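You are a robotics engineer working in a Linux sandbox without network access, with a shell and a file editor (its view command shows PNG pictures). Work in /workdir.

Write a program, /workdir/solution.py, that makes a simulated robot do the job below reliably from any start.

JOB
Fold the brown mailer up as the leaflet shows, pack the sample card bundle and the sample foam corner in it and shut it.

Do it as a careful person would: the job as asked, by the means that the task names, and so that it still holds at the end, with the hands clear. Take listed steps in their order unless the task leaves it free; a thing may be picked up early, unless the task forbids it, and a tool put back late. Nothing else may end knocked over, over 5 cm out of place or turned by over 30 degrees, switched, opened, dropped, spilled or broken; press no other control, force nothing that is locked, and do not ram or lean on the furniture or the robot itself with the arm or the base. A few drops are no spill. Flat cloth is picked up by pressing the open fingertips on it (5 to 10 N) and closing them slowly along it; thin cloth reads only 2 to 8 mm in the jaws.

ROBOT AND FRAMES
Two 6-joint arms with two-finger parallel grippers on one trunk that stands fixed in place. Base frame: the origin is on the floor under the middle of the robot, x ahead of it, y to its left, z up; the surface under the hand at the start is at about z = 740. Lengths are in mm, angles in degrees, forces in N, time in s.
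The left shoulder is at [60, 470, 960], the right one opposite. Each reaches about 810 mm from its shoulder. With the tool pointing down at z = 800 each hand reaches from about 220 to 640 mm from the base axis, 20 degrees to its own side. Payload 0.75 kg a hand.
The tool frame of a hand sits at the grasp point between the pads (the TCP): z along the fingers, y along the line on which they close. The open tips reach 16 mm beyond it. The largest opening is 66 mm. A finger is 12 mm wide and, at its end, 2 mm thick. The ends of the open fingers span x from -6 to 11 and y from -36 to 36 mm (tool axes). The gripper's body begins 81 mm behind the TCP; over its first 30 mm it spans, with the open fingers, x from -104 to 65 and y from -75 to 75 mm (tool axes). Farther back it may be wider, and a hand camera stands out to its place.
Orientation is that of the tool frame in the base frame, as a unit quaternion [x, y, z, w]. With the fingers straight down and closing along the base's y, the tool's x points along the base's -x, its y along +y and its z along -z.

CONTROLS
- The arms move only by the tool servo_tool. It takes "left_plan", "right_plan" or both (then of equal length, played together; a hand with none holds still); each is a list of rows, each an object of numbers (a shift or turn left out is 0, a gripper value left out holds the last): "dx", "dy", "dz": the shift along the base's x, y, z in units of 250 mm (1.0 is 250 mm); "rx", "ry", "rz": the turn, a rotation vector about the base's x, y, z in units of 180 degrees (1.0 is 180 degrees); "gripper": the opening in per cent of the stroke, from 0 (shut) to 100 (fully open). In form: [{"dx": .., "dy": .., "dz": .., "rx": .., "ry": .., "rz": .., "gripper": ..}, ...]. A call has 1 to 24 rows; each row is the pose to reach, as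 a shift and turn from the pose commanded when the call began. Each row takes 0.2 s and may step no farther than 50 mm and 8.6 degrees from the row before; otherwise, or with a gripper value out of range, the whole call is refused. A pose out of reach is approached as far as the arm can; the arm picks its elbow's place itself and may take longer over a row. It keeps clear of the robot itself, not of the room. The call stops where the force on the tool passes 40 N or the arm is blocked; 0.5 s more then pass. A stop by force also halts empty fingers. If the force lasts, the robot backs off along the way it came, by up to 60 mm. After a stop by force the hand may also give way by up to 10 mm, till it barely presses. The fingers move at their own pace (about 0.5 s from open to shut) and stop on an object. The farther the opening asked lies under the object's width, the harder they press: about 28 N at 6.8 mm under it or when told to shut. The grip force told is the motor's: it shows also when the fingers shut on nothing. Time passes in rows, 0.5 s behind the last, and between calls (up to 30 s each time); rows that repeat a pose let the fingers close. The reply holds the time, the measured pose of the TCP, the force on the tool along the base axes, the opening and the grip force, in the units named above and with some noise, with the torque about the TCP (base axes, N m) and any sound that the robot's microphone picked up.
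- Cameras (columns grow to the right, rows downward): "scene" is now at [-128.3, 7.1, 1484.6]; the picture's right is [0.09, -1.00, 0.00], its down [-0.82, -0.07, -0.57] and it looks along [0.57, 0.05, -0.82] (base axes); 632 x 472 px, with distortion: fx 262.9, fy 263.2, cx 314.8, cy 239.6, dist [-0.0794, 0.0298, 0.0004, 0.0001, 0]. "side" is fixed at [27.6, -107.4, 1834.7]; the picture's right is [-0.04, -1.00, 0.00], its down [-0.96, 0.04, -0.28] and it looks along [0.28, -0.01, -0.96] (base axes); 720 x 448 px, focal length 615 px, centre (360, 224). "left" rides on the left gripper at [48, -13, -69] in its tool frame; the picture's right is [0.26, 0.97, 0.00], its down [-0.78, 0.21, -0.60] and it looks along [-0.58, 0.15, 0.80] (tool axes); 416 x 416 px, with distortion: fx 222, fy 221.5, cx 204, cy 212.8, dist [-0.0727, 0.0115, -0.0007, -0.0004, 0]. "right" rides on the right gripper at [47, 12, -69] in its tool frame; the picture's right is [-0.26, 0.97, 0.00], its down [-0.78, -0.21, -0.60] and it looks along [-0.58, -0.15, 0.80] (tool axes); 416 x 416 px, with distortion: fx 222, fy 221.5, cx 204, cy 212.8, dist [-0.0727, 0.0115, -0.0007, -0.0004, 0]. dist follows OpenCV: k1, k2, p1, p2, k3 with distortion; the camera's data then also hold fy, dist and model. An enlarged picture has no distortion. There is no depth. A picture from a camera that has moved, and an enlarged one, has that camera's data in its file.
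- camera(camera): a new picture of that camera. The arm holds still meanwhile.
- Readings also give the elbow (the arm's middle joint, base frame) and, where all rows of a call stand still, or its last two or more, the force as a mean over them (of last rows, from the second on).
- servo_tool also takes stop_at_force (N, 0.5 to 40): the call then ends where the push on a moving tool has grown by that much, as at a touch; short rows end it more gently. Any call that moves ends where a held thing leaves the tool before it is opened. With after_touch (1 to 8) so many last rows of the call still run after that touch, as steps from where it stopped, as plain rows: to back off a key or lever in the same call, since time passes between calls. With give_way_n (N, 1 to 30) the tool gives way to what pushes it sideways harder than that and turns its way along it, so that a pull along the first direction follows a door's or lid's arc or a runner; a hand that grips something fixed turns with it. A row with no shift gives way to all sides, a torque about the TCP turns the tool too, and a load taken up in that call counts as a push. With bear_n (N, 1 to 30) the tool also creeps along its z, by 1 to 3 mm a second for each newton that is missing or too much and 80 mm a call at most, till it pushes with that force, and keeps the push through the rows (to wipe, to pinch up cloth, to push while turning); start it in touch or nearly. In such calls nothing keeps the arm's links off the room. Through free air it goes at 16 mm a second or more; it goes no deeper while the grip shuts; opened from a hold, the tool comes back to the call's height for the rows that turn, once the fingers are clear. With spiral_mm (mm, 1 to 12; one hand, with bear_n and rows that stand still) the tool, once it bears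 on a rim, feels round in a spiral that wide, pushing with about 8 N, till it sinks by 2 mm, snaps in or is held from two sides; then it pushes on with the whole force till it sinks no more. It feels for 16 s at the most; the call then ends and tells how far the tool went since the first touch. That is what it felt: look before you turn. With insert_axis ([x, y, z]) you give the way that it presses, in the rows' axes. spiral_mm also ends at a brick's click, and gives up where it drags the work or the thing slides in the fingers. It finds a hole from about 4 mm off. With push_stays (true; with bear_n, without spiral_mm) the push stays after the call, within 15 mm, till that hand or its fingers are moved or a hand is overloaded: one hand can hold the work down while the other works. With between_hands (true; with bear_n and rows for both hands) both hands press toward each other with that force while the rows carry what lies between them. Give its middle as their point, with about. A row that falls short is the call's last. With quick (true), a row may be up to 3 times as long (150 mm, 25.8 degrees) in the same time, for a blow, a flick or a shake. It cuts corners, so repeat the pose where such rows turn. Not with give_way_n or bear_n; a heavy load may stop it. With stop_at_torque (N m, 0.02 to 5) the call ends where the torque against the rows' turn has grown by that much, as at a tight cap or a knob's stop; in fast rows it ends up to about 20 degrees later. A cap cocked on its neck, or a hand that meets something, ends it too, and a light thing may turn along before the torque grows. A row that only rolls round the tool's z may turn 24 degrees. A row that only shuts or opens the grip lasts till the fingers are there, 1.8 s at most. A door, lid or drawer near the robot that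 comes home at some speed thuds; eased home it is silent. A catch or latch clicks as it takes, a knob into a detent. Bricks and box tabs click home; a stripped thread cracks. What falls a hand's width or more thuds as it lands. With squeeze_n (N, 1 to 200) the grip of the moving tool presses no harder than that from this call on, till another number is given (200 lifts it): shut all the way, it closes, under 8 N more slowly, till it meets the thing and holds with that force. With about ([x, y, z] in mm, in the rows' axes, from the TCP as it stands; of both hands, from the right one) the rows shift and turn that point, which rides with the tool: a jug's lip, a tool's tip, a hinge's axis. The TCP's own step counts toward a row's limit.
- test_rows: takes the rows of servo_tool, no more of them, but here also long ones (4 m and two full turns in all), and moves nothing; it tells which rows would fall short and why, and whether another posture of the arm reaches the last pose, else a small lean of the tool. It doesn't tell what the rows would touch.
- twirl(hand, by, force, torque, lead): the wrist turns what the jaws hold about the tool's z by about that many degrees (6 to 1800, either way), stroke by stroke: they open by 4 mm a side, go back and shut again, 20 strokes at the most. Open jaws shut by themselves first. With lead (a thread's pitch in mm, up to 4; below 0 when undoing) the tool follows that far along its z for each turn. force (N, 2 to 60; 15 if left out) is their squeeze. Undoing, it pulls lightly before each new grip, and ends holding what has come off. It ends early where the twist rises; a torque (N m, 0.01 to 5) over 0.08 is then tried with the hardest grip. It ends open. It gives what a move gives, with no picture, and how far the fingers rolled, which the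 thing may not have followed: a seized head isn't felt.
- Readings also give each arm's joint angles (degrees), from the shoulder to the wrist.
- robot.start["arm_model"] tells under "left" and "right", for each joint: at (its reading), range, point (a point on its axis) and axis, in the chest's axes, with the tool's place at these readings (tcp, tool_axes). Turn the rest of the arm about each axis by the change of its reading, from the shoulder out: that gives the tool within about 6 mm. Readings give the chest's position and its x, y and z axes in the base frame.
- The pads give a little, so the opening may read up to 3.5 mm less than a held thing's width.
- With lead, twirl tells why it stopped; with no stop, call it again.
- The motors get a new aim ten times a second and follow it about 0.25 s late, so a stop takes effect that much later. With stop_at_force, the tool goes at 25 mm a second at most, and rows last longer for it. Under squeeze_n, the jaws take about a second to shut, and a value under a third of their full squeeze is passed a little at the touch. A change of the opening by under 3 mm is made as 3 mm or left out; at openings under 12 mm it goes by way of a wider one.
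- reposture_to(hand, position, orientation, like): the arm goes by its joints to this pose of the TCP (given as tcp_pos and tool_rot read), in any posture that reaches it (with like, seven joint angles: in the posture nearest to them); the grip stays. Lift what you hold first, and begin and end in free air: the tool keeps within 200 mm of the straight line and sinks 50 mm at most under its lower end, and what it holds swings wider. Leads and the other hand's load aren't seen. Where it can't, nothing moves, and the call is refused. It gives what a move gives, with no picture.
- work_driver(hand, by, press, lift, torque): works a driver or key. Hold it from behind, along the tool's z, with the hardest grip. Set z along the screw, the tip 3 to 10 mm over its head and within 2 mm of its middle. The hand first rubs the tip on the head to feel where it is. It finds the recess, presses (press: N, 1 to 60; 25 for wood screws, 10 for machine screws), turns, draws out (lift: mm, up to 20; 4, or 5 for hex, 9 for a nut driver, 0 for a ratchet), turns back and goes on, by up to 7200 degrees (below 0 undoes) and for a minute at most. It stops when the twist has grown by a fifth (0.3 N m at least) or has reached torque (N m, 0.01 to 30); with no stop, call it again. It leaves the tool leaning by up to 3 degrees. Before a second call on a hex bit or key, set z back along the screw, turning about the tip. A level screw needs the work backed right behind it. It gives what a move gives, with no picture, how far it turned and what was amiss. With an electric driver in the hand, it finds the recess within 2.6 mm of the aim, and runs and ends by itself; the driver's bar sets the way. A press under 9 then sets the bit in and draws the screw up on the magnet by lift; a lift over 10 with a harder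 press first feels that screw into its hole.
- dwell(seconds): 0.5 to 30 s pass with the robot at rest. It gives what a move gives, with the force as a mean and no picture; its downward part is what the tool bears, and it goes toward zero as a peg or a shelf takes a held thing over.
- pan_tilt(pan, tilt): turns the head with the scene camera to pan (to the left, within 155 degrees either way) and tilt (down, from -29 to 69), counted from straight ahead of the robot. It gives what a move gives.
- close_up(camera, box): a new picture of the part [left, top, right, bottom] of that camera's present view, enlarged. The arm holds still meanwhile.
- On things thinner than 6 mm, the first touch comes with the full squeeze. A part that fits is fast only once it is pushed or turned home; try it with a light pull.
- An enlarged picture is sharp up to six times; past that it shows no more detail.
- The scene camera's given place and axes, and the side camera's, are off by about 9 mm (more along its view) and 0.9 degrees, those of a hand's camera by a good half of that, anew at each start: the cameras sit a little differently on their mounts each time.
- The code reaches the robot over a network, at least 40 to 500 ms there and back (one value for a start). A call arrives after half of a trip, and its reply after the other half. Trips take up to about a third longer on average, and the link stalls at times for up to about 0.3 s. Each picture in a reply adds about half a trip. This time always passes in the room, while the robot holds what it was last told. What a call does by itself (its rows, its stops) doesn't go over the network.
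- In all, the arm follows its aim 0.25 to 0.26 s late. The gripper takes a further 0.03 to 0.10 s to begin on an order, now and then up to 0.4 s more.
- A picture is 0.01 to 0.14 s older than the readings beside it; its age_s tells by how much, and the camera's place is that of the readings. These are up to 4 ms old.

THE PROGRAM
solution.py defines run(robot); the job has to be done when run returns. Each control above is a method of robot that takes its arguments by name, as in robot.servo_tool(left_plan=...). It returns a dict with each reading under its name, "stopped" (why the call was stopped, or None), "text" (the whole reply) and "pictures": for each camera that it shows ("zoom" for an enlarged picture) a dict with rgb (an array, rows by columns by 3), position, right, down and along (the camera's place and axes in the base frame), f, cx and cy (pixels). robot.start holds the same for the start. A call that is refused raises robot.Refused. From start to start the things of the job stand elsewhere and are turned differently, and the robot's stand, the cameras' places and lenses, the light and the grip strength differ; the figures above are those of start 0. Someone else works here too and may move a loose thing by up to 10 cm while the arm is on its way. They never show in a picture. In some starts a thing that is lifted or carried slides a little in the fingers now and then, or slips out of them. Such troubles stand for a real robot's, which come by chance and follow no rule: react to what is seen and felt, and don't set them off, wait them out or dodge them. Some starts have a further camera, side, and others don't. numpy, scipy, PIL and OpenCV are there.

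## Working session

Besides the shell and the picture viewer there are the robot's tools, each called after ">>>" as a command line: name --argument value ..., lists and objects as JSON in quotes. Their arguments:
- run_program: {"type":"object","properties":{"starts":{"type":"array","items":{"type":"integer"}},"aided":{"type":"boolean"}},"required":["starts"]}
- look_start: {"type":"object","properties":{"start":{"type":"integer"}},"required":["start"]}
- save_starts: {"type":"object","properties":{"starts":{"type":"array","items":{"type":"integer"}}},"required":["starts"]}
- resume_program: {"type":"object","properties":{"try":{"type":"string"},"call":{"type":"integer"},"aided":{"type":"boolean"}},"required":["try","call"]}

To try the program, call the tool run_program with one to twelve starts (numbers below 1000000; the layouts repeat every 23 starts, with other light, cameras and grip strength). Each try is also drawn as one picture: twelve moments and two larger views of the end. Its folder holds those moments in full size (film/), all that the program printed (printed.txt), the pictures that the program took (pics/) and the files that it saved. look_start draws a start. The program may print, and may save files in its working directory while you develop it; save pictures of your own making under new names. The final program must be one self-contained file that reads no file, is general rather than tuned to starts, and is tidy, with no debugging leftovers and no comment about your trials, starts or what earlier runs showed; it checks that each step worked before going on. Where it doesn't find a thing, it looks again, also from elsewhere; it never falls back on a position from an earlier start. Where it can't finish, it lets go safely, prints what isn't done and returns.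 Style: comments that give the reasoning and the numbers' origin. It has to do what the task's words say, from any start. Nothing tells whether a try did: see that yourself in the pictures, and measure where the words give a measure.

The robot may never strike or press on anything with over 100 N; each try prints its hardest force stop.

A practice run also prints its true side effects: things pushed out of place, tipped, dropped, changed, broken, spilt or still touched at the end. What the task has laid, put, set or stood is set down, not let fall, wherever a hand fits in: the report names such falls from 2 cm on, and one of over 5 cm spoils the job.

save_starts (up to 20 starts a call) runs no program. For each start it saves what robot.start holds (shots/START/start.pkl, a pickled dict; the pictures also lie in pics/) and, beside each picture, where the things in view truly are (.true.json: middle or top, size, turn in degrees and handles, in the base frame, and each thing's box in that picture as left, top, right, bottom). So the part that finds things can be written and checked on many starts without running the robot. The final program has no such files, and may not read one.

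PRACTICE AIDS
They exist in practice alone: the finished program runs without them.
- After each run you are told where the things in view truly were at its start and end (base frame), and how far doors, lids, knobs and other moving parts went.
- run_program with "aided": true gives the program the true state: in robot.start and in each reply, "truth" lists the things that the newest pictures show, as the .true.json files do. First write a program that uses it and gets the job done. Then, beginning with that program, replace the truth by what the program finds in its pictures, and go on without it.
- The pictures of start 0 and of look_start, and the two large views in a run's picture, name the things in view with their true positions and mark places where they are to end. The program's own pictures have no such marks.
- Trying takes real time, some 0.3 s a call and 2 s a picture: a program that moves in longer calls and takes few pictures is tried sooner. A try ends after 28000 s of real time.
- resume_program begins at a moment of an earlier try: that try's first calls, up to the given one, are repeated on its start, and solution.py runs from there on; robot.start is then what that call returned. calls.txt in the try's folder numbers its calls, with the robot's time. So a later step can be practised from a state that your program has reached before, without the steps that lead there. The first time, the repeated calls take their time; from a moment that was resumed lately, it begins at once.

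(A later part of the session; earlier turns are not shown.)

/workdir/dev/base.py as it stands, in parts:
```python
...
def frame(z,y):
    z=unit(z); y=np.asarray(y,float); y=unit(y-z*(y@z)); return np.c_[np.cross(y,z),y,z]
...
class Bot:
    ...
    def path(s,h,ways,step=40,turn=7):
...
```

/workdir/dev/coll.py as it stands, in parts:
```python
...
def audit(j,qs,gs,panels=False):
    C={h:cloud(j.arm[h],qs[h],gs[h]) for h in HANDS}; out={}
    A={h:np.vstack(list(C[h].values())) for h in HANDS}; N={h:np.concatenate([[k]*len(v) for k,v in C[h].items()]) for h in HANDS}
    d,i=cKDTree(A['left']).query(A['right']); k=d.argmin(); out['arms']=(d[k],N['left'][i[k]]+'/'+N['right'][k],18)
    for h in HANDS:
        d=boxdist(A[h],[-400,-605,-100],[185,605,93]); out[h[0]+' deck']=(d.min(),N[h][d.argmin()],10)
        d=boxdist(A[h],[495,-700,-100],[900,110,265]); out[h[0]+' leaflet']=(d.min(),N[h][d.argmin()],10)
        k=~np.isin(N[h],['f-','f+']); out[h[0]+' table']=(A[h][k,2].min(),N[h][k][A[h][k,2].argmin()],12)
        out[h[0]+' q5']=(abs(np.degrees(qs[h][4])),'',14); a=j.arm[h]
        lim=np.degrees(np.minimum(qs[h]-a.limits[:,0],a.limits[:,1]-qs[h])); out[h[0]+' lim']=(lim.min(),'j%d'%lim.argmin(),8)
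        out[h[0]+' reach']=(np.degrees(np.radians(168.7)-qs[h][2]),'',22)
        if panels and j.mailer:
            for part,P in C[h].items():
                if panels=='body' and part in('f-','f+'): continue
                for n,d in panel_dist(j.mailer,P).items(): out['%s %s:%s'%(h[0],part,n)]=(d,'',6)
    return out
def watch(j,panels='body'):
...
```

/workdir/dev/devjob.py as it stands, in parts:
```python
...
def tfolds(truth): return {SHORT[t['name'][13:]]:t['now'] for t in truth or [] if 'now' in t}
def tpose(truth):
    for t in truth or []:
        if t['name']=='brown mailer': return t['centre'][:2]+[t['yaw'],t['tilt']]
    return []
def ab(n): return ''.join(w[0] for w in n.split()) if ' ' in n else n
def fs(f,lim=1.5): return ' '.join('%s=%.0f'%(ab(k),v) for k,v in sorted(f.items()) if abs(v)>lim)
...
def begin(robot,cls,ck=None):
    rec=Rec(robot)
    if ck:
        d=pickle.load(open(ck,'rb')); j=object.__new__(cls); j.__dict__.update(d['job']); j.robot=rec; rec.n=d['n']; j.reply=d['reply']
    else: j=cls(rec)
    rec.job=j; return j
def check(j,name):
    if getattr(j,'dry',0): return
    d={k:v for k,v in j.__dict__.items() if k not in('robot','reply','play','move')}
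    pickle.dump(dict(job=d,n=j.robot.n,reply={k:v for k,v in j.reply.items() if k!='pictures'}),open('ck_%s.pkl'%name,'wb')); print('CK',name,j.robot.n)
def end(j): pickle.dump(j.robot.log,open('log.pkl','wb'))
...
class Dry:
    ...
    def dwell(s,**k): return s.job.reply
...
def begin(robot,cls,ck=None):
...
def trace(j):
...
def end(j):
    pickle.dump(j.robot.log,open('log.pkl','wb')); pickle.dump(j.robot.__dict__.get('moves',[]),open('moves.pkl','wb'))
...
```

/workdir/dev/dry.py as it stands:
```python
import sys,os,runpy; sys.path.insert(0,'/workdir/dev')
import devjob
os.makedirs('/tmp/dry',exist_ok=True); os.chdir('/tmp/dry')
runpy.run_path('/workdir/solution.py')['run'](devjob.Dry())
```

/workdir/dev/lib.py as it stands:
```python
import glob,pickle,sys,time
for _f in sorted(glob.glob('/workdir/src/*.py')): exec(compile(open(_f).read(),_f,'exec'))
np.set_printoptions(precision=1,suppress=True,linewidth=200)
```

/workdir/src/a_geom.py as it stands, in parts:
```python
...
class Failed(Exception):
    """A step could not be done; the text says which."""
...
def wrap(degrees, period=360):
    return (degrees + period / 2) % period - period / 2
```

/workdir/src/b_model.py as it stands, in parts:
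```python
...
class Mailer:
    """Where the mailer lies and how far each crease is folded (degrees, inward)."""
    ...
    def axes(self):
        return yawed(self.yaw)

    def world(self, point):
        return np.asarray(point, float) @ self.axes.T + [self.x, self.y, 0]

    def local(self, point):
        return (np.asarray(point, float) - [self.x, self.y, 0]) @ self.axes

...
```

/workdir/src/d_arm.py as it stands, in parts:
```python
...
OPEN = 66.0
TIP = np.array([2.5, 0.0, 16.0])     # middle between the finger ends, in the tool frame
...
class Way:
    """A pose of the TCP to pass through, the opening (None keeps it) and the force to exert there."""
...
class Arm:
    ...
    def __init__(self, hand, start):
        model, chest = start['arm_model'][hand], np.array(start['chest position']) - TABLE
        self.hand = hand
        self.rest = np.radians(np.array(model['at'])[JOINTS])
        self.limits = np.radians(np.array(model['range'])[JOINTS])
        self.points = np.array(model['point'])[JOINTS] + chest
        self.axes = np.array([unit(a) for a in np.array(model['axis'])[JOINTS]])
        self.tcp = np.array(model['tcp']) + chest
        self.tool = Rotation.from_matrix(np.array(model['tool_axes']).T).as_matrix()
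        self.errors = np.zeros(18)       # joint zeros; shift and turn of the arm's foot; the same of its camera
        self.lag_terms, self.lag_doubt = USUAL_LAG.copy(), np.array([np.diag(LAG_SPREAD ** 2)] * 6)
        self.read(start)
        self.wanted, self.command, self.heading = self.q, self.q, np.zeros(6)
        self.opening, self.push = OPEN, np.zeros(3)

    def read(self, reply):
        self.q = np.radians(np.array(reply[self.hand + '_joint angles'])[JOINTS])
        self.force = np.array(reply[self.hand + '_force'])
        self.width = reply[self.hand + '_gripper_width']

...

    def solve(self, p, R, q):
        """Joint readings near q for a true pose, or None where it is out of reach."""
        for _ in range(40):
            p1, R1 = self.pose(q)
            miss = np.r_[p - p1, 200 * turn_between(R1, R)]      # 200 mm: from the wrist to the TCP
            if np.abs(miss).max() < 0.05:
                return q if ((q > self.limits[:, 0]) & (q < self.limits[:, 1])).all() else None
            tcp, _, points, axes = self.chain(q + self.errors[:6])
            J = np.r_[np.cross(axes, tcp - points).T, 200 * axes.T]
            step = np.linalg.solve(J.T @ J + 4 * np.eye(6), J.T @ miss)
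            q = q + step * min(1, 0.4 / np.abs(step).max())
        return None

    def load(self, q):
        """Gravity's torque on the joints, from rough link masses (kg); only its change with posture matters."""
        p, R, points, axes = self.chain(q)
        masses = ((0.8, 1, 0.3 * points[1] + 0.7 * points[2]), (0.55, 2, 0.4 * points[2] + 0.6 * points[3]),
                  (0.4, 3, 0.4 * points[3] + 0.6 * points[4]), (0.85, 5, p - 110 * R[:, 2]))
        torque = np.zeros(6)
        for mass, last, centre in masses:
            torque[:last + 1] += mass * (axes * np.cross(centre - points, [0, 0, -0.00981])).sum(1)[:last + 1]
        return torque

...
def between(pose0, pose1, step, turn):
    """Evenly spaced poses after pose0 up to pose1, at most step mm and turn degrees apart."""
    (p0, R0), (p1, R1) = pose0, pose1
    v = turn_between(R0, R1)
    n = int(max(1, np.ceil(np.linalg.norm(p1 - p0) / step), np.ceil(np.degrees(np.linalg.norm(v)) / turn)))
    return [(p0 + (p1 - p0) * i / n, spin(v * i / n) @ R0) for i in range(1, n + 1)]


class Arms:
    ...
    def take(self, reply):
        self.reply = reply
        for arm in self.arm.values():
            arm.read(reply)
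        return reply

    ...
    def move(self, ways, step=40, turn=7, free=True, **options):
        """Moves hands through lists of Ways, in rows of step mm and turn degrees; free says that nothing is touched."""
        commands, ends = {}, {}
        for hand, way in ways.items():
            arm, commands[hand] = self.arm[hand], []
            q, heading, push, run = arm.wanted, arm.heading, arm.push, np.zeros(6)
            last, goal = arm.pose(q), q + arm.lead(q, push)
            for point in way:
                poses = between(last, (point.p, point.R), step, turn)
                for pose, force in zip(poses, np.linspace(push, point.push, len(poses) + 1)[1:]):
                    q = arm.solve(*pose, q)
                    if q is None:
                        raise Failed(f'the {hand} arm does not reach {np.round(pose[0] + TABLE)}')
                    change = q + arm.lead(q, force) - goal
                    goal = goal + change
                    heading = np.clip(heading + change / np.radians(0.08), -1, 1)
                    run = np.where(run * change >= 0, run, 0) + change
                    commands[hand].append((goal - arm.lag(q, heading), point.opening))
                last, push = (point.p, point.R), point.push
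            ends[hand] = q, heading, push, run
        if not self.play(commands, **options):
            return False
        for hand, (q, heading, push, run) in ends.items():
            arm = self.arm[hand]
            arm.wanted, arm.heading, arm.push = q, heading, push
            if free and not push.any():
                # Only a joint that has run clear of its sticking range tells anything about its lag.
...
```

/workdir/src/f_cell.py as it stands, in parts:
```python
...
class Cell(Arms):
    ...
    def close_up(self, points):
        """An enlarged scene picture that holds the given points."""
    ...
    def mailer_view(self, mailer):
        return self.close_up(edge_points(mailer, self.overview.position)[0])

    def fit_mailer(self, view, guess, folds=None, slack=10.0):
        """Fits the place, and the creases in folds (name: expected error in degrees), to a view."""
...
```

```bash
cd /workdir; python3 - <<'E'
s=open('src/d_arm.py').read()
s=s.replace('''        self.opening, self.push = OPEN, np.zeros(3)

''','''        self.opening, self.push = OPEN, np.zeros(3)
        self.trim, self.extra = np.zeros(3), 0.0     # local corrections of the aim (mm) and of a downward push (N)

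''')
s=s.replace('''    def solve(self, p, R, q):
        """Joint readings near q for a true pose, or None where it is out of reach."""
''','''    def solve(self, p, R, q, limited=True):
        """Joint readings near q for a true pose, or None where it is out of reach."""
''')
s=s.replace('''                return q if ((q > self.limits[:, 0]) & (q < self.limits[:, 1])).all() else None
''','''                return q if not limited or ((q > self.limits[:, 0]) & (q < self.limits[:, 1])).all() else None
''')
s=s.replace('''    def load(self, q):''','''    def posture(self, p, R):
        """The one posture used for a pose: elbow up and wrist bent downward, so no move crosses a straight wrist."""
        away = p - self.points[0]
        waist = np.arctan2(away[1], away[0]) * np.sign(self.axes[0, 2])
        q = self.solve(p, R, np.r_[waist, np.radians([10, 100, 0, 70, 0])], limited=False)
        if q is None:
            return None
        if wrap(q[4], 2 * np.pi) < 0:
            q = q * [1, 1, 1, 1, -1, 1] + [0, 0, 0, np.pi, 0, np.pi]
        return self.solve(p, R, wrap(q, 2 * np.pi))

    def load(self, q):''')
s=s.replace('''            for point in way:
                poses = between(last, (point.p, point.R), step, turn)
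                for pose, force in zip(poses, np.linspace(push, point.push, len(poses) + 1)[1:]):''','''            for point in way:
                p, next_push = point.p + arm.trim, point.push - [0, 0, arm.extra * (point.push[2] < 0)]
                poses = between(last, (p, point.R), step, turn)
                for pose, force in zip(poses, np.linspace(push, next_push, len(poses) + 1)[1:]):''')
s=s.replace("last, push = (point.p, point.R), point.push","last, push = (p, point.R), next_push")
open('src/d_arm.py','w').write(s)
E
cat > src/g_hands.py <<'E'
# ---------------------------------------------------------------- simple moves
UP = np.array([0.0, 0.0, 1.0])


def finger(R, toward, opening):
    """The end of the finger that lies toward a direction, in the tool frame."""
    return TIP + [0, np.sign(R[:, 1] @ toward) * opening / 2, 0]


class Hands(Cell):
    """Moves that the steps of the job are made of; places are in the mailer's frame."""

    def way(self, point, R, opening=None, tip=TIP, push=(0, 0, 0)):
        R = self.mailer.axes @ R
        return Way(self.mailer.world(point) - R @ tip, R, opening, self.mailer.axes @ push)

    def where(self, hand, tip=TIP):
        p, R = self.arm[hand].pose()
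        return self.mailer.local(p + R @ tip)

    def go(self, hand, *ways, **options):
        return self.move({hand: ways}, **options)

    def touch(self, hand, *ways, step=6, turn=4, **options):
        """A slow move in contact."""
        return self.move({hand: ways}, step=step, turn=turn, free=False, **options)

    def wait(self, seconds):
        self.take(self.robot.dwell(seconds=seconds))

    def swing(self, **goals):
        """Takes hands through free air by their joints, never lower than the lower end of the way."""
        ways = {}
        for hand, goal in goals.items():
            arm = self.arm[hand]
            arm.trim, arm.extra = np.zeros(3), 0.0
            q = arm.posture(goal.p, goal.R)
            if q is None:
                raise Failed(f'the {hand} arm does not reach {np.round(goal.p + TABLE)}')
            count = 1 + int(np.abs(q - arm.wanted).max() / np.radians(4.5))
            poses = [arm.pose(between_q) for between_q in np.linspace(arm.wanted, q, count + 1)]
            floor = min(poses[0][0][2], goal.p[2])
            ways[hand] = [Way([*p[:2], max(p[2], floor)], R, goal.opening) for p, R in poses[1:]]
        return self.move(ways, step=48, turn=8.4)

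    def shift(self, hand, by, opening=None, **options):
        """Ends any push and moves straight from where the hand is."""
        arm = self.arm[hand]
        p, R = arm.pose()
        arm.wanted, arm.trim = arm.q, np.zeros(3)
        return self.go(hand, Way(p + self.mailer.axes @ by, R, opening), **options)

    def rest(self, *hands):
        self.swing(**{hand: Way(REST[hand], DOWN) for hand in hands})

    def settle(self, hand, way, within=0.8):
        """Goes to a pose in free air and trims the aim until the fingertips stand over it."""
        arm = self.arm[hand]
        for attempt in range(4):
            self.go(hand, way, free=attempt == 0)
            p, R = arm.pose()
            miss = (way.p + way.R @ TIP - p - R @ TIP) * [1, 1, 0]
            if np.abs(miss).max() < within:
                break
            arm.trim = arm.trim + miss

    def press(self, hand, way):
        """Comes down on a surface and trims the downward push until the reading agrees with it."""
        arm = self.arm[hand]
        self.touch(hand, Way(way.p, way.R, way.opening), way)
        for _ in range(3):
            miss = -way.push[2] - arm.force[2]
            if abs(miss) < 3.5:
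                break
            arm.extra += np.clip(0.8 * miss, -6, 6)
            self.touch(hand, way)

    def hold(self, hand, point, R, force=20):
        """Pins the mailer to the table with the shut fingertips."""
        point, back = np.array([*point, 6.0]), -R[:, 2]
        self.swing(**{hand: self.way(point + 50 * back + 75 * UP, R, 0)})
        self.go(hand, self.way(point + 12 * UP, R))
        self.press(hand, self.way(point, R, push=-force * UP))

    def let_go(self, hand):
        self.shift(hand, 12 * UP, step=6, free=False)
        back = -self.mailer.axes.T @ self.arm[hand].pose()[1][:, 2]
        self.shift(hand, 50 * back + 65 * UP)
E
cat > src/h_fold.py <<'E'
# ---------------------------------------------------------------- folding
class Folder(Hands):
    def drag_points(self, goal):
        """For each hand a flat spot of the blank that it reaches well, here and at the goal, far from the other."""
        spots = [(x * s, y) for s in (-1, 1) for x, y in ((125, 0), (195, 0), (60, 0), (115, 85), (60, 88), (55, 170), (60, -88))]
        spots = [(x, y) for x, y in spots if abs(y) < 60 or abs(self.mailer.folds['back' if y > 0 else 'front']) < 5]

        def ease(hand, spot):
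            places = [m.world([*spot, 0]) for m in (self.mailer, goal)]
            return min(min(p[0] - 265, 560 - np.linalg.norm((p - self.arm[hand].points[0])[:2]) + 60, 30) for p in places)

        def apart(a, b):
            return min((m.world([*a, 0]) - m.world([*b, 0]))[1] for m in (self.mailer, goal))

        return max(((a, b) for a in spots for b in spots if apart(a, b) > 140),
                   key=lambda ab: min(ease('left', ab[0]), ease('right', ab[1])) + 0.05 * min(apart(*ab), 260))

    def drag(self, goal):
        """Slides the mailer toward a place with a fingertip of each hand."""
        turn = wrap(goal.yaw - self.mailer.yaw)
        part = min(1, 40 / max(abs(turn), 1))
        start, change = np.array([self.mailer.x, self.mailer.y, self.mailer.yaw]), np.array([goal.x - self.mailer.x, goal.y - self.mailer.y, turn]) * part
        stations = [Mailer(*(start + change * k)) for k in np.linspace(0, 1, 5)]
        spots = dict(zip(HANDS, self.drag_points(stations[-1])))
        R = {hand: aim([0.1, 0.45 * SIDE[hand] * -1 * -1, -1], [-1, 0, 0]) for hand in HANDS}

        def at(hand, mailer, height, push=(0, 0, 0)):
            return Way(mailer.world([*spots[hand], height]) - R[hand] @ TIP, R[hand], 0, push)

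        self.swing(**{hand: at(hand, stations[0], 110) for hand in HANDS})
        self.move({hand: [at(hand, stations[0], 16)] for hand in HANDS})
        for hand in HANDS:
            self.press(hand, at(hand, stations[0], 5, -13 * UP))
        ways = {}
        for hand in HANDS:
            along = at(hand, stations[-1], 0).p - at(hand, stations[0], 0).p
            along = along / max(np.linalg.norm(along), 15)
            ways[hand] = [at(hand, m, 5, 3 * along - 13 * UP) for m in stations[1:]]
        longest = max(np.linalg.norm(ways[hand][-1].p - at(hand, stations[0], 5).p) for hand in HANDS)
        fine = np.linspace(0, 1, 2 + int(longest / 9))[1:]
        self.move({hand: [at(hand, Mailer(*(start + change * k)), 5, ways[hand][0].push) for k in fine] for hand in HANDS}, free=False)
        for hand in HANDS:
            self.shift(hand, 15 * UP, step=6, free=False)
        self.move({hand: [at(hand, stations[-1], 110)] for hand in HANDS})
        self.rest(*HANDS)
        self.mailer = Mailer(*(start + change), self.mailer.folds)

    def bite(self, hand, anchor, outward, camera, tilt, squeeze=14, over=12):
        """Raises a panel with one hand: one fingertip pins the board at the crease, the other grips the free edge."""
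        arm, anchor, outward = self.arm[hand], np.array([*anchor, 4.5]), np.array([*outward, 0.0])

        def at(angle, opening, width, lift=0, force=0):
            R = aim(outward * np.tan(np.radians(angle)) - UP, camera)
            return self.way(anchor + lift * UP, R, opening, finger(R, -outward, width), -force * UP)

        level = -2.7
        self.swing(**{hand: at(level, OPEN, OPEN, 110)})
        self.settle(hand, at(level, OPEN, OPEN, over))
        self.press(hand, at(level, OPEN, OPEN, force=20))
        self.touch(hand, at(level, 0, OPEN, force=20), squeeze_n=squeeze)
        self.wait(1)
        width = arm.width if over < 20 else 3
        self.note('squeezed')
        if self.touch(hand, at(tilt, None, width, force=20), turn=3):
            self.note('tilted')
            tilt = tilt / 2 if over < 20 else 0
            self.touch(hand, at(tilt, None, width, force=20), turn=5)
        self.touch(hand, at(tilt, OPEN, OPEN, 3))
        self.go(hand, at(tilt, OPEN, OPEN, 110))
E
cat >> dev/devjob.py <<'E'
def note(j,tag):
    j.robot.tag=tag; j.close_up(j.mailer.world(np.array([[230,0,0],[-230,0,0],[0,200,100],[0,-120,0]]))); j.robot.tag=''
    if getattr(j,'dry',0): return
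    s=' '.join('%s%s w%.0f F%s'%(h[0],np.round(j.where(h)).astype(int).tolist(),j.arm[h].width,np.round(j.arm[h].force@j.mailer.axes).astype(int).tolist()) for h in HANDS if j.where(h)[2]<170).replace(', ',',')
    print(' ',tag,s,'|',fs(tfolds(j.robot.truth)),str(tpose(j.robot.truth)).replace('.0','').replace(' ',''))
Hands.note=note
def relook(j,tag='look',dryf=None):
    if getattr(j,'dry',0): j.mailer=j.mailer.but(dryf); return
    j.robot.tag=tag; v=j.mailer_view(j.mailer); j.robot.tag=''; f=tfolds(j.robot.truth); m,c,s=j.fit_mailer(v,j.mailer.but(f),slack=14); j.mailer=m
    print(tag,'|',fs(f),tpose(j.robot.truth),'fit %.0f %.0f %.1f n%d %.2f'%(m.x,m.y,m.yaw,c,s))
def fold(j,**f):
    j.mailer=j.mailer.but({k.replace('_',' '):v for k,v in f.items()})
E
cat > solution.py <<'E'
import sys; sys.path.insert(0,'/workdir/dev')
from devjob import *
from coll import *
def run(robot):
    j=begin(robot,Folder,'/workdir/runs/024_start12/ck_cal.pkl')
    for a in j.arm.values(): a.trim=np.zeros(3); a.extra=0.
    try:
        trace(j); watch(j)
        goal=Mailer(295,110,-80)
        for k in range(3):
            j.drag(goal); relook(j)
            if np.hypot(j.mailer.x-goal.x,j.mailer.y-goal.y)<12 and abs(j.mailer.yaw-goal.yaw)<4: break
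        check(j,'w1')
        j.bite('left',(-100,55),(0,1),[-1,0,0],52); j.rest('left'); relook(j,dryf=dict(back=20)); check(j,'b1')
    finally: end(j)
E
python3 dev/dry.py 2>&1 | tail -20
```

```text
   ! drag:30 swing:44 r leaflet=0(d405);
   ! run:11 drag:31 r leaflet=4(d405);
   ! press:70 touch:26 r leaflet=4(d405);
   ! run:11 drag:41 r leaflet=9(d405);
```

```bash
cd /workdir; sed -i 's/0.45 \* SIDE\[hand\] \* -1 \* -1/0.45 * SIDE[hand]/' src/h_fold.py; sed -i 's/d=boxdist(A\[h\],\[495,-700,-100\],\[900,110,265\])/d=boxdist(A[h]-np.outer(A[h][:,2],[0.3,0,0]),[495,-700,-100],[900,50,265])/' dev/coll.py; python3 dev/dry.py
```

```text
(no output)
```

>>> resume_program --try "024_start12" --call 48 --aided true

```text
start 12: the program ran to its end; ended at 155 s after 51 calls; force stops 0; side effects: none; picture: runs/030_start12/film.png
truly, at the start (base frame, mm): brown mailer middle [387.0, 130.0, 741.0], turned -88.0 degrees; sample card bundle middle [391.0, 453.0, 748.0], turned 55.0 degrees; brown mailer inside top [391.0, 130.0, 743.0], turned -88.0 degrees; sample foam corner middle [531.0, -172.0, 748.0], turned 33.0 degrees; brown mailer right wall top middle [391.0, -30.0, 741.0], turned to 0.0 degrees (shut 90.0, open 0.0); brown mailer right inner wall middle [392.0, -64.0, 741.0], turned to 0.0 degrees (shut 90.0, open 0.0); brown mailer right outer wall middle [391.0, 5.0, 741.0], turned to -0.0 degrees (shut 90.0, open 0.0); brown mailer right front ear middle [304.0, 13.0, 741.0], turned to -0.0 degrees (shut 90.0, open 0.0); brown mailer right back ear middle [477.0, 18.0, 741.0], turned to 0.0 degrees (shut 90.0, open 0.0); brown mailer front wall middle [300.0, 128.0, 741.0], turned to 0.0 degrees (shut 90.0, open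 0.0); brown mailer back wall middle [475.0, 132.0, 741.0], turned to -0.0 degrees (shut 90.0, open 0.0); brown mailer left wall top middle [383.0, 290.0, 741.0], turned to 0.0 degrees (shut 90.0, open 0.0); brown mailer left outer wall middle [384.0, 255.0, 741.0], turned to -0.0 degrees (shut 90.0, open 0.0); brown mailer left inner wall middle [382.0, 324.0, 741.0], turned to 0.0 degrees (shut 90.0, open 0.0); brown mailer left front ear middle [298.0, 243.0, 741.0], turned to -0.0 degrees (shut 90.0, open 0.0); brown mailer right lid wing middle [565.0, 30.0, 741.0], turned to 0.0 degrees (shut 90.0, open 0.0)
truly, at the end (base frame, mm): brown mailer middle [263.0, 96.0, 742.0], turned -73.0 degrees; sample card bundle middle [391.0, 453.0, 748.0], turned 55.0 degrees; brown mailer inside top [267.0, 97.0, 743.0], turned -73.0 degrees; sample foam corner middle [531.0, -172.0, 748.0], turned 33.0 degrees; brown mailer left inner wall middle [207.0, 282.0, 742.0], turned to -0.0 degrees (shut 90.0, open 0.0); brown mailer left back ear middle [313.0, 231.0, 742.0], turned to 0.0 degrees (shut 90.0, open 0.0); brown mailer left wall top middle [217.0, 249.0, 742.0], turned to 0.0 degrees (shut 90.0, open 0.0); brown mailer left lid wing middle [400.0, 247.0, 742.0], turned to 0.1 degrees (shut 90.0, open 0.0); brown mailer left outer wall middle [227.0, 216.0, 742.0], turned to 0.0 degrees (shut 90.0, open 0.0); brown mailer left front ear middle [147.0, 181.0, 742.0], turned to 0.0 degrees (shut 90.0, open 0.0); brown mailer back wall middle [347.0, 121.0, 742.0], turned to 0.0 degrees (shut 90.0, open 0.0); brown mailer lid middle [430.0, 146.0, 742.0], turned to 0.0 degrees (shut 90.0, open 0.0); brown mailer right inner wall middle [319.0, -90.0, 742.0], turned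 to 0.0 degrees (shut 90.0, open 0.0); brown mailer tuck flap middle [509.0, 170.0, 742.0], turned to 0.0 degrees (shut 90.0, open 0.0); brown mailer right wall top middle [309.0, -57.0, 742.0], turned to -0.0 degrees (shut 90.0, open 0.0); brown mailer front wall middle [179.0, 71.0, 741.0], turned to -0.0 degrees (shut 90.0, open 0.0)
truly, parts that move: brown mailer right wall top turns from 90 (shut) to 0 (open) degrees: 0 at the start, -0.1 to 0 on the way, -0 at the end; brown mailer right inner wall turns from 90 (shut) to 0 (open) degrees: 0 at the start, 0 to 0.1 on the way, 0 at the end; brown mailer right outer wall turns from 90 (shut) to 0 (open) degrees: -0 at the start, -0 to -0 on the way, 0 at the end; brown mailer right front ear turns from 90 (shut) to 0 (open) degrees: -0 at the start, -0 to -0 on the way, 0 at the end; brown mailer right back ear turns from 90 (shut) to 0 (open) degrees: 0 at the start, 0 to 0 on the way, 0 at the end; brown mailer front wall turns from 90 (shut) to 0 (open) degrees: 0 at the start, 0 to 0 on the way, -0 at the end; brown mailer back wall turns from 90 (shut) to 0 (open) degrees: -0 at the start, -0 to -0 on the way, 0 at the end; brown mailer left wall top turns from 90 (shut) to 0 (open) degrees: 0 at the start, 0 to 0.1 on the way, 0 at the end
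look |  [311.0, 117.0, -82.0, 0] fit 315 116 -82.3 n284 0.86
look |  [294.0, 113.0, -80.0, 0] fit 299 112 -80.2 n259 0.85
CK w1 80
STOP 90 stopped in row 1 (left hand): the held thing left the tool; the commanded pose is now the measured one
  squeezed l[-100,93,4] w3 F[1,2,2] |  [279,104,-77,0]
   ! bite:64 touch:26 l deck=-9(wrist); l table=-3(rail); l rail:front=0; l rail:left front ear=0;
  tilted l[-103,58,4] w0 F[0,2,7] |  [271,102,-75,0]
   ! bite:67 touch:26 l deck=6(rail);
look |  [263.0, 96.0, -73.0, 0] fit 267 96 -73.5 n247 0.86
CK b1 99
```

```bash
cd /workdir; python3 - <<'E'
s=open('src/h_fold.py').read()
s=s[:s.index('    def bite(')]
s+='''    def bite(self, hand, grip, over, squeeze):
        """Sets one fingertip on the board at a crease and draws the other against the panel's free edge."""
        self.swing(**{hand: grip(LEVEL, OPEN, lift=110)})
        self.settle(hand, grip(LEVEL, OPEN, lift=over))
        self.press(hand, grip(LEVEL, OPEN, force=1.4 * squeeze))
        self.touch(hand, grip(LEVEL, 0, OPEN, force=1.4 * squeeze), squeeze_n=squeeze)
        self.wait(1)
        return self.arm[hand].width

    def grip_at(self, anchor, outward, camera):
        """Poses with one fingertip on an anchor and the hand tilted away from the other finger."""
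        anchor, outward = np.array([*anchor, 4.5]), np.array([*outward, 0.0])

        def grip(tilt, opening, width=None, lift=0, force=0):
            R = aim(outward * np.tan(np.radians(tilt)) - UP, camera)
            return self.way(anchor + lift * UP, R, opening, finger(R, -outward, width or opening), -force * UP)

        return grip

    def unbite(self, hand, grip, tilt):
        self.touch(hand, grip(tilt, OPEN, lift=3))
        self.go(hand, grip(tilt, OPEN, lift=110))

    def first_lift(self, hand, grip, squeeze, tilt=44):
        width = self.bite(hand, grip, 12, squeeze)
        self.note('bitten')
        if width > 45 and self.touch(hand, grip(tilt, None, width, force=1.4 * squeeze), turn=3):
            self.note('tilted')
            self.touch(hand, grip(tilt / 2, None, width, force=1.4 * squeeze), turn=5)
        self.unbite(hand, grip, tilt / 2)

    def fold_ear(self, hand, wall, R, last=126):
        s, t = SIDE[hand], -1 if wall == 'front' else 1
        name = f'{hand} {wall} ear'

        def at(angle, lift=0):
            return self.way(self.mailer.but({name: angle}).on(name, s * 126, t * 82) + lift * UP, R, 0)

        self.swing(**{hand: at(-45, 90)})
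        self.go(hand, at(-45))
        self.touch(hand, *[at(a) for a in np.linspace(-30, last - 6, 12)], step=9)
        self.note('ear pushed')
        self.touch(hand, at(90), at(50), step=15)
        self.go(hand, at(50, 90))

    def lean_way(self, hand, u, z, lean, opening, Y=-8, push=(0, 0, 0)):
        """A pose for a side wall: the inner fingertip u mm out from the middle, the hand leaning outward."""
        s = SIDE[hand]
        R = aim([-s * np.tan(np.radians(lean)), 0, -1], [0, 1, 0])
        return self.way([s * u, Y, z], R, opening, finger(R, [-s, 0, 0], opening), push)
'''
s=s.replace("class Folder","LEVEL = -2.7\n\n\nclass Folder")
open('src/h_fold.py','w').write(s)
E
cat > solution.py <<'E'
import sys; sys.path.insert(0,'/workdir/dev')
from devjob import *
from coll import *
def run(robot):
    j=begin(robot,Folder,'/workdir/runs/024_start12/ck_cal.pkl')
    for a in j.arm.values(): a.trim=np.zeros(3); a.extra=0.
    try:
        trace(j); watch(j); h='left'; s=-1
        j.drag(Mailer(365,90,-90)); relook(j)
        j.first_lift(h,j.grip_at((0,-49),(0,-1),[s,0,0]),14); j.rest(h); relook(j,dryf=dict(front=20))
        g=j.grip_at((s*30,-51),(0,-1),[s,0,0]); j.bite(h,g,70,14); fold(j,front=110)
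        j.touch(h,g(42,None,3,force=20),turn=3); j.note('over'); j.touch(h,g(0,None,3,force=10),turn=5); j.unbite(h,g,0); j.rest(h); relook(j,dryf=dict(front=68))
        j.hold('right',(50,25),aim([-0.6,0,-1],[0,1,0])); 
        j.fold_ear(h,'front',aim([0.45,0,-1],[0,1,0])); j.let_go('right'); j.rest(*HANDS); relook(j,dryf={'left front ear':70}); check(j,'ear')
        g=j.grip_at((s*163,0),(s,0),[0,1,0]); j.first_lift(h,g,10); j.rest(h); relook(j,dryf={'left inner':20}); check(j,'lift')
    finally: end(j)
E
python3 dev/dry.py 2>&1 | tail -20
```

```text
  File "/workdir/dev/dry.py", line 4, in <module>
    runpy.run_path('/workdir/solution.py')['run'](devjob.Dry())
    ~~~~~~~~~~~~~~~~~~~~~~~~~~~~~~~~~~~~~~~~~~~~~^^^^^^^^^^^^^^
  File "/workdir/solution.py", line 14, in run
    j.fold_ear(h,'front',aim([0.45,0,-1],[0,1,0])); j.let_go('right'); j.rest(*HANDS); relook(j,dryf={'left front ear':70}); check(j,'ear')
    ~~~~~~~~~~^^^^^^^^^^^^^^^^^^^^^^^^^^^^^^^^^^^^
  File "/workdir/src/h_fold.py", line 90, in fold_ear
    self.go(hand, at(-45))
    ~~~~~~~^^^^^^^^^^^^^^^
  File "/workdir/src/g_hands.py", line 22, in go
    return self.move({hand: ways}, **options)
           ~~~~~~~~~^^^^^^^^^^^^^^^^^^^^^^^^^
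  File "/workdir/dev/coll.py", line 68, in wm
    return move(ways,**o)
  File "/workdir/dev/devjob.py", line 75, in wrapped
    q0={h:j.arm[h].q for h in ways}; ok=move(ways,**o)
                                        ~~~~^^^^^^^^^^
  File "/workdir/src/d_arm.py", line 193, in move
    raise Failed(f'the {hand} arm does not reach {np.round(pose[0] + TABLE)}')
lib.Failed: the left arm does not reach [273. 212. 830.]
```

```bash
cd /workdir && ls && wc -l src/*.py dev/*.py && cat solution.py && cat src/g_hands.py src/h_fold.py
```

```text
dev
mont.py
pics
runs
shots
solution.py
src
start0
v
   49 src/a_geom.py
   79 src/b_model.py
  156 src/c_vision.py
  211 src/d_arm.py
   45 src/e_find.py
  132 src/f_cell.py
   88 src/g_hands.py
  100 src/h_fold.py
   17 dev/an1.py
   74 dev/base.py
   82 dev/coll.py
   90 dev/ctl.py
  107 dev/devjob.py
    4 dev/dry.py
   27 dev/kin.py
    3 dev/lib.py
   18 dev/rect.py
   76 dev/see.py
   13 dev/show.py
   18 dev/t1.py
   29 dev/t2.py
   14 dev/t3.py
   35 dev/t4.py
   18 dev/t5.py
    5 dev/t6.py
   12 dev/t7.py
   14 dev/t8.py
   12 dev/t9.py
   12 dev/vis.py
 1540 total
import sys; sys.path.insert(0,'/workdir/dev')
from devjob import *
from coll import *
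def run(robot):
    j=begin(robot,Folder,'/workdir/runs/024_start12/ck_cal.pkl')
    for a in j.arm.values(): a.trim=np.zeros(3); a.extra=0.
    try:
        trace(j); watch(j); h='left'; s=-1
        j.drag(Mailer(365,90,-90)); relook(j)
        j.first_lift(h,j.grip_at((0,-49),(0,-1),[s,0,0]),14); j.rest(h); relook(j,dryf=dict(front=20))
        g=j.grip_at((s*30,-51),(0,-1),[s,0,0]); j.bite(h,g,70,14); fold(j,front=110)
        j.touch(h,g(42,None,3,force=20),turn=3); j.note('over'); j.touch(h,g(0,None,3,force=10),turn=5); j.unbite(h,g,0); j.rest(h); relook(j,dryf=dict(front=68))
        j.hold('right',(50,25),aim([-0.6,0,-1],[0,1,0])); 
        j.fold_ear(h,'front',aim([0.45,0,-1],[0,1,0])); j.let_go('right'); j.rest(*HANDS); relook(j,dryf={'left front ear':70}); check(j,'ear')
        g=j.grip_at((s*163,0),(s,0),[0,1,0]); j.first_lift(h,g,10); j.rest(h); relook(j,dryf={'left inner':20}); check(j,'lift')
    finally: end(j)
# ---------------------------------------------------------------- simple moves
UP = np.array([0.0, 0.0, 1.0])


def finger(R, toward, opening):
    """The end of the finger that lies toward a direction, in the tool frame."""
    return TIP + [0, np.sign(R[:, 1] @ toward) * opening / 2, 0]


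class Hands(Cell):
    """Moves that the steps of the job are made of; places are in the mailer's frame."""

    def way(self, point, R, opening=None, tip=TIP, push=(0, 0, 0)):
        R = self.mailer.axes @ R
        return Way(self.mailer.world(point) - R @ tip, R, opening, self.mailer.axes @ push)

    def where(self, hand, tip=TIP):
        p, R = self.arm[hand].pose()
        return self.mailer.local(p + R @ tip)

    def go(self, hand, *ways, **options):
        return self.move({hand: ways}, **options)

    def touch(self, hand, *ways, step=6, turn=4, **options):
        """A slow move in contact."""
        return self.move({hand: ways}, step=step, turn=turn, free=False, **options)

    def wait(self, seconds):
        self.take(self.robot.dwell(seconds=seconds))

    def swing(self, **goals):
        """Takes hands through free air by their joints, never lower than the lower end of the way."""
        ways = {}
        for hand, goal in goals.items():
            arm = self.arm[hand]
            arm.trim, arm.extra = np.zeros(3), 0.0
            q = arm.posture(goal.p, goal.R)
            if q is None:
                raise Failed(f'the {hand} arm does not reach {np.round(goal.p + TABLE)}')
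            count = 1 + int(np.abs(q - arm.wanted).max() / np.radians(4.5))
            poses = [arm.pose(between_q) for between_q in np.linspace(arm.wanted, q, count + 1)]
            floor = min(poses[0][0][2], goal.p[2])
            ways[hand] = [Way([*p[:2], max(p[2], floor)], R, goal.opening) for p, R in poses[1:]]
        return self.move(ways, step=48, turn=8.4)

    def shift(self, hand, by, opening=None, **options):
        """Ends any push and moves straight from where the hand is."""
        arm = self.arm[hand]
        p, R = arm.pose()
        arm.wanted, arm.trim = arm.q, np.zeros(3)
        return self.go(hand, Way(p + self.mailer.axes @ by, R, opening), **options)

    def rest(self, *hands):
        self.swing(**{hand: Way(REST[hand], DOWN) for hand in hands})

    def settle(self, hand, way, within=0.8):
        """Goes to a pose in free air and trims the aim until the fingertips stand over it."""
        arm = self.arm[hand]
        for attempt in range(4):
            self.go(hand, way, free=attempt == 0)
            p, R = arm.pose()
            miss = (way.p + way.R @ TIP - p - R @ TIP) * [1, 1, 0]
            if np.abs(miss).max() < within:
                break
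            arm.trim = arm.trim + miss

    def press(self, hand, way):
        """Comes down on a surface and trims the downward push until the reading agrees with it."""
        arm = self.arm[hand]
        self.touch(hand, Way(way.p, way.R, way.opening), way)
        for _ in range(3):
            miss = -way.push[2] - arm.force[2]
            if abs(miss) < 3.5:
                break
            arm.extra += np.clip(0.8 * miss, -6, 6)
            self.touch(hand, way)

    def hold(self, hand, point, R, force=20):
        """Pins the mailer to the table with the shut fingertips."""
        point, back = np.array([*point, 6.0]), -R[:, 2]
        self.swing(**{hand: self.way(point + 50 * back + 75 * UP, R, 0)})
        self.go(hand, self.way(point + 12 * UP, R))
        self.press(hand, self.way(point, R, push=-force * UP))

    def let_go(self, hand):
        self.shift(hand, 12 * UP, step=6, free=False)
        back = -self.mailer.axes.T @ self.arm[hand].pose()[1][:, 2]
        self.shift(hand, 50 * back + 65 * UP)
# ---------------------------------------------------------------- folding
LEVEL = -2.7


class Folder(Hands):
    def drag_points(self, goal):
        """For each hand a flat spot of the blank that it reaches well, here and at the goal, far from the other."""
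        spots = [(x * s, y) for s in (-1, 1) for x, y in ((125, 0), (195, 0), (60, 0), (115, 85), (60, 88), (55, 170), (60, -88))]
        spots = [(x, y) for x, y in spots if abs(y) < 60 or abs(self.mailer.folds['back' if y > 0 else 'front']) < 5]

        def ease(hand, spot):
            places = [m.world([*spot, 0]) for m in (self.mailer, goal)]
            return min(min(p[0] - 265, 560 - np.linalg.norm((p - self.arm[hand].points[0])[:2]) + 60, 30) for p in places)

        def apart(a, b):
            return min((m.world([*a, 0]) - m.world([*b, 0]))[1] for m in (self.mailer, goal))

        return max(((a, b) for a in spots for b in spots if apart(a, b) > 140),
                   key=lambda ab: min(ease('left', ab[0]), ease('right', ab[1])) + 0.05 * min(apart(*ab), 260))

    def drag(self, goal):
        """Slides the mailer toward a place with a fingertip of each hand."""
        turn = wrap(goal.yaw - self.mailer.yaw)
        part = min(1, 40 / max(abs(turn), 1))
        start, change = np.array([self.mailer.x, self.mailer.y, self.mailer.yaw]), np.array([goal.x - self.mailer.x, goal.y - self.mailer.y, turn]) * part
        stations = [Mailer(*(start + change * k)) for k in np.linspace(0, 1, 5)]
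        spots = dict(zip(HANDS, self.drag_points(stations[-1])))
        R = {hand: aim([0.1, 0.45 * SIDE[hand], -1], [-1, 0, 0]) for hand in HANDS}

        def at(hand, mailer, height, push=(0, 0, 0)):
            return Way(mailer.world([*spots[hand], height]) - R[hand] @ TIP, R[hand], 0, push)

        self.swing(**{hand: at(hand, stations[0], 110) for hand in HANDS})
        self.move({hand: [at(hand, stations[0], 16)] for hand in HANDS})
        for hand in HANDS:
            self.press(hand, at(hand, stations[0], 5, -13 * UP))
        ways = {}
        for hand in HANDS:
            along = at(hand, stations[-1], 0).p - at(hand, stations[0], 0).p
            along = along / max(np.linalg.norm(along), 15)
            ways[hand] = [at(hand, m, 5, 3 * along - 13 * UP) for m in stations[1:]]
        longest = max(np.linalg.norm(ways[hand][-1].p - at(hand, stations[0], 5).p) for hand in HANDS)
        fine = np.linspace(0, 1, 2 + int(longest / 9))[1:]
        self.move({hand: [at(hand, Mailer(*(start + change * k)), 5, ways[hand][0].push) for k in fine] for hand in HANDS}, free=False)
        for hand in HANDS:
            self.shift(hand, 15 * UP, step=6, free=False)
        self.move({hand: [at(hand, stations[-1], 110)] for hand in HANDS})
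        self.rest(*HANDS)
        self.mailer = Mailer(*(start + change), self.mailer.folds)

    def bite(self, hand, grip, over, squeeze):
        """Sets one fingertip on the board at a crease and draws the other against the panel's free edge."""
        self.swing(**{hand: grip(LEVEL, OPEN, lift=110)})
        self.settle(hand, grip(LEVEL, OPEN, lift=over))
        self.press(hand, grip(LEVEL, OPEN, force=1.4 * squeeze))
        self.touch(hand, grip(LEVEL, 0, OPEN, force=1.4 * squeeze), squeeze_n=squeeze)
        self.wait(1)
        return self.arm[hand].width

    def grip_at(self, anchor, outward, camera):
        """Poses with one fingertip on an anchor and the hand tilted away from the other finger."""
        anchor, outward = np.array([*anchor, 4.5]), np.array([*outward, 0.0])

        def grip(tilt, opening, width=None, lift=0, force=0):
            R = aim(outward * np.tan(np.radians(tilt)) - UP, camera)
            return self.way(anchor + lift * UP, R, opening, finger(R, -outward, width or opening), -force * UP)

        return grip

    def unbite(self, hand, grip, tilt):
        self.touch(hand, grip(tilt, OPEN, lift=3))
        self.go(hand, grip(tilt, OPEN, lift=110))

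    def first_lift(self, hand, grip, squeeze, tilt=44):
        width = self.bite(hand, grip, 12, squeeze)
        self.note('bitten')
        if width > 45 and self.touch(hand, grip(tilt, None, width, force=1.4 * squeeze), turn=3):
            self.note('tilted')
            self.touch(hand, grip(tilt / 2, None, width, force=1.4 * squeeze), turn=5)
        self.unbite(hand, grip, tilt / 2)

    def fold_ear(self, hand, wall, R, last=126):
        s, t = SIDE[hand], -1 if wall == 'front' else 1
        name = f'{hand} {wall} ear'

        def at(angle, lift=0):
            return self.way(self.mailer.but({name: angle}).on(name, s * 126, t * 82) + lift * UP, R, 0)

        self.swing(**{hand: at(-45, 90)})
        self.go(hand, at(-45))
        self.touch(hand, *[at(a) for a in np.linspace(-30, last - 6, 12)], step=9)
        self.note('ear pushed')
        self.touch(hand, at(90), at(50), step=15)
        self.go(hand, at(50, 90))

    def lean_way(self, hand, u, z, lean, opening, Y=-8, push=(0, 0, 0)):
        """A pose for a side wall: the inner fingertip u mm out from the middle, the hand leaning outward."""
        s = SIDE[hand]
        R = aim([-s * np.tan(np.radians(lean)), 0, -1], [0, 1, 0])
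        return self.way([s * u, Y, z], R, opening, finger(R, [-s, 0, 0], opening), push)
```

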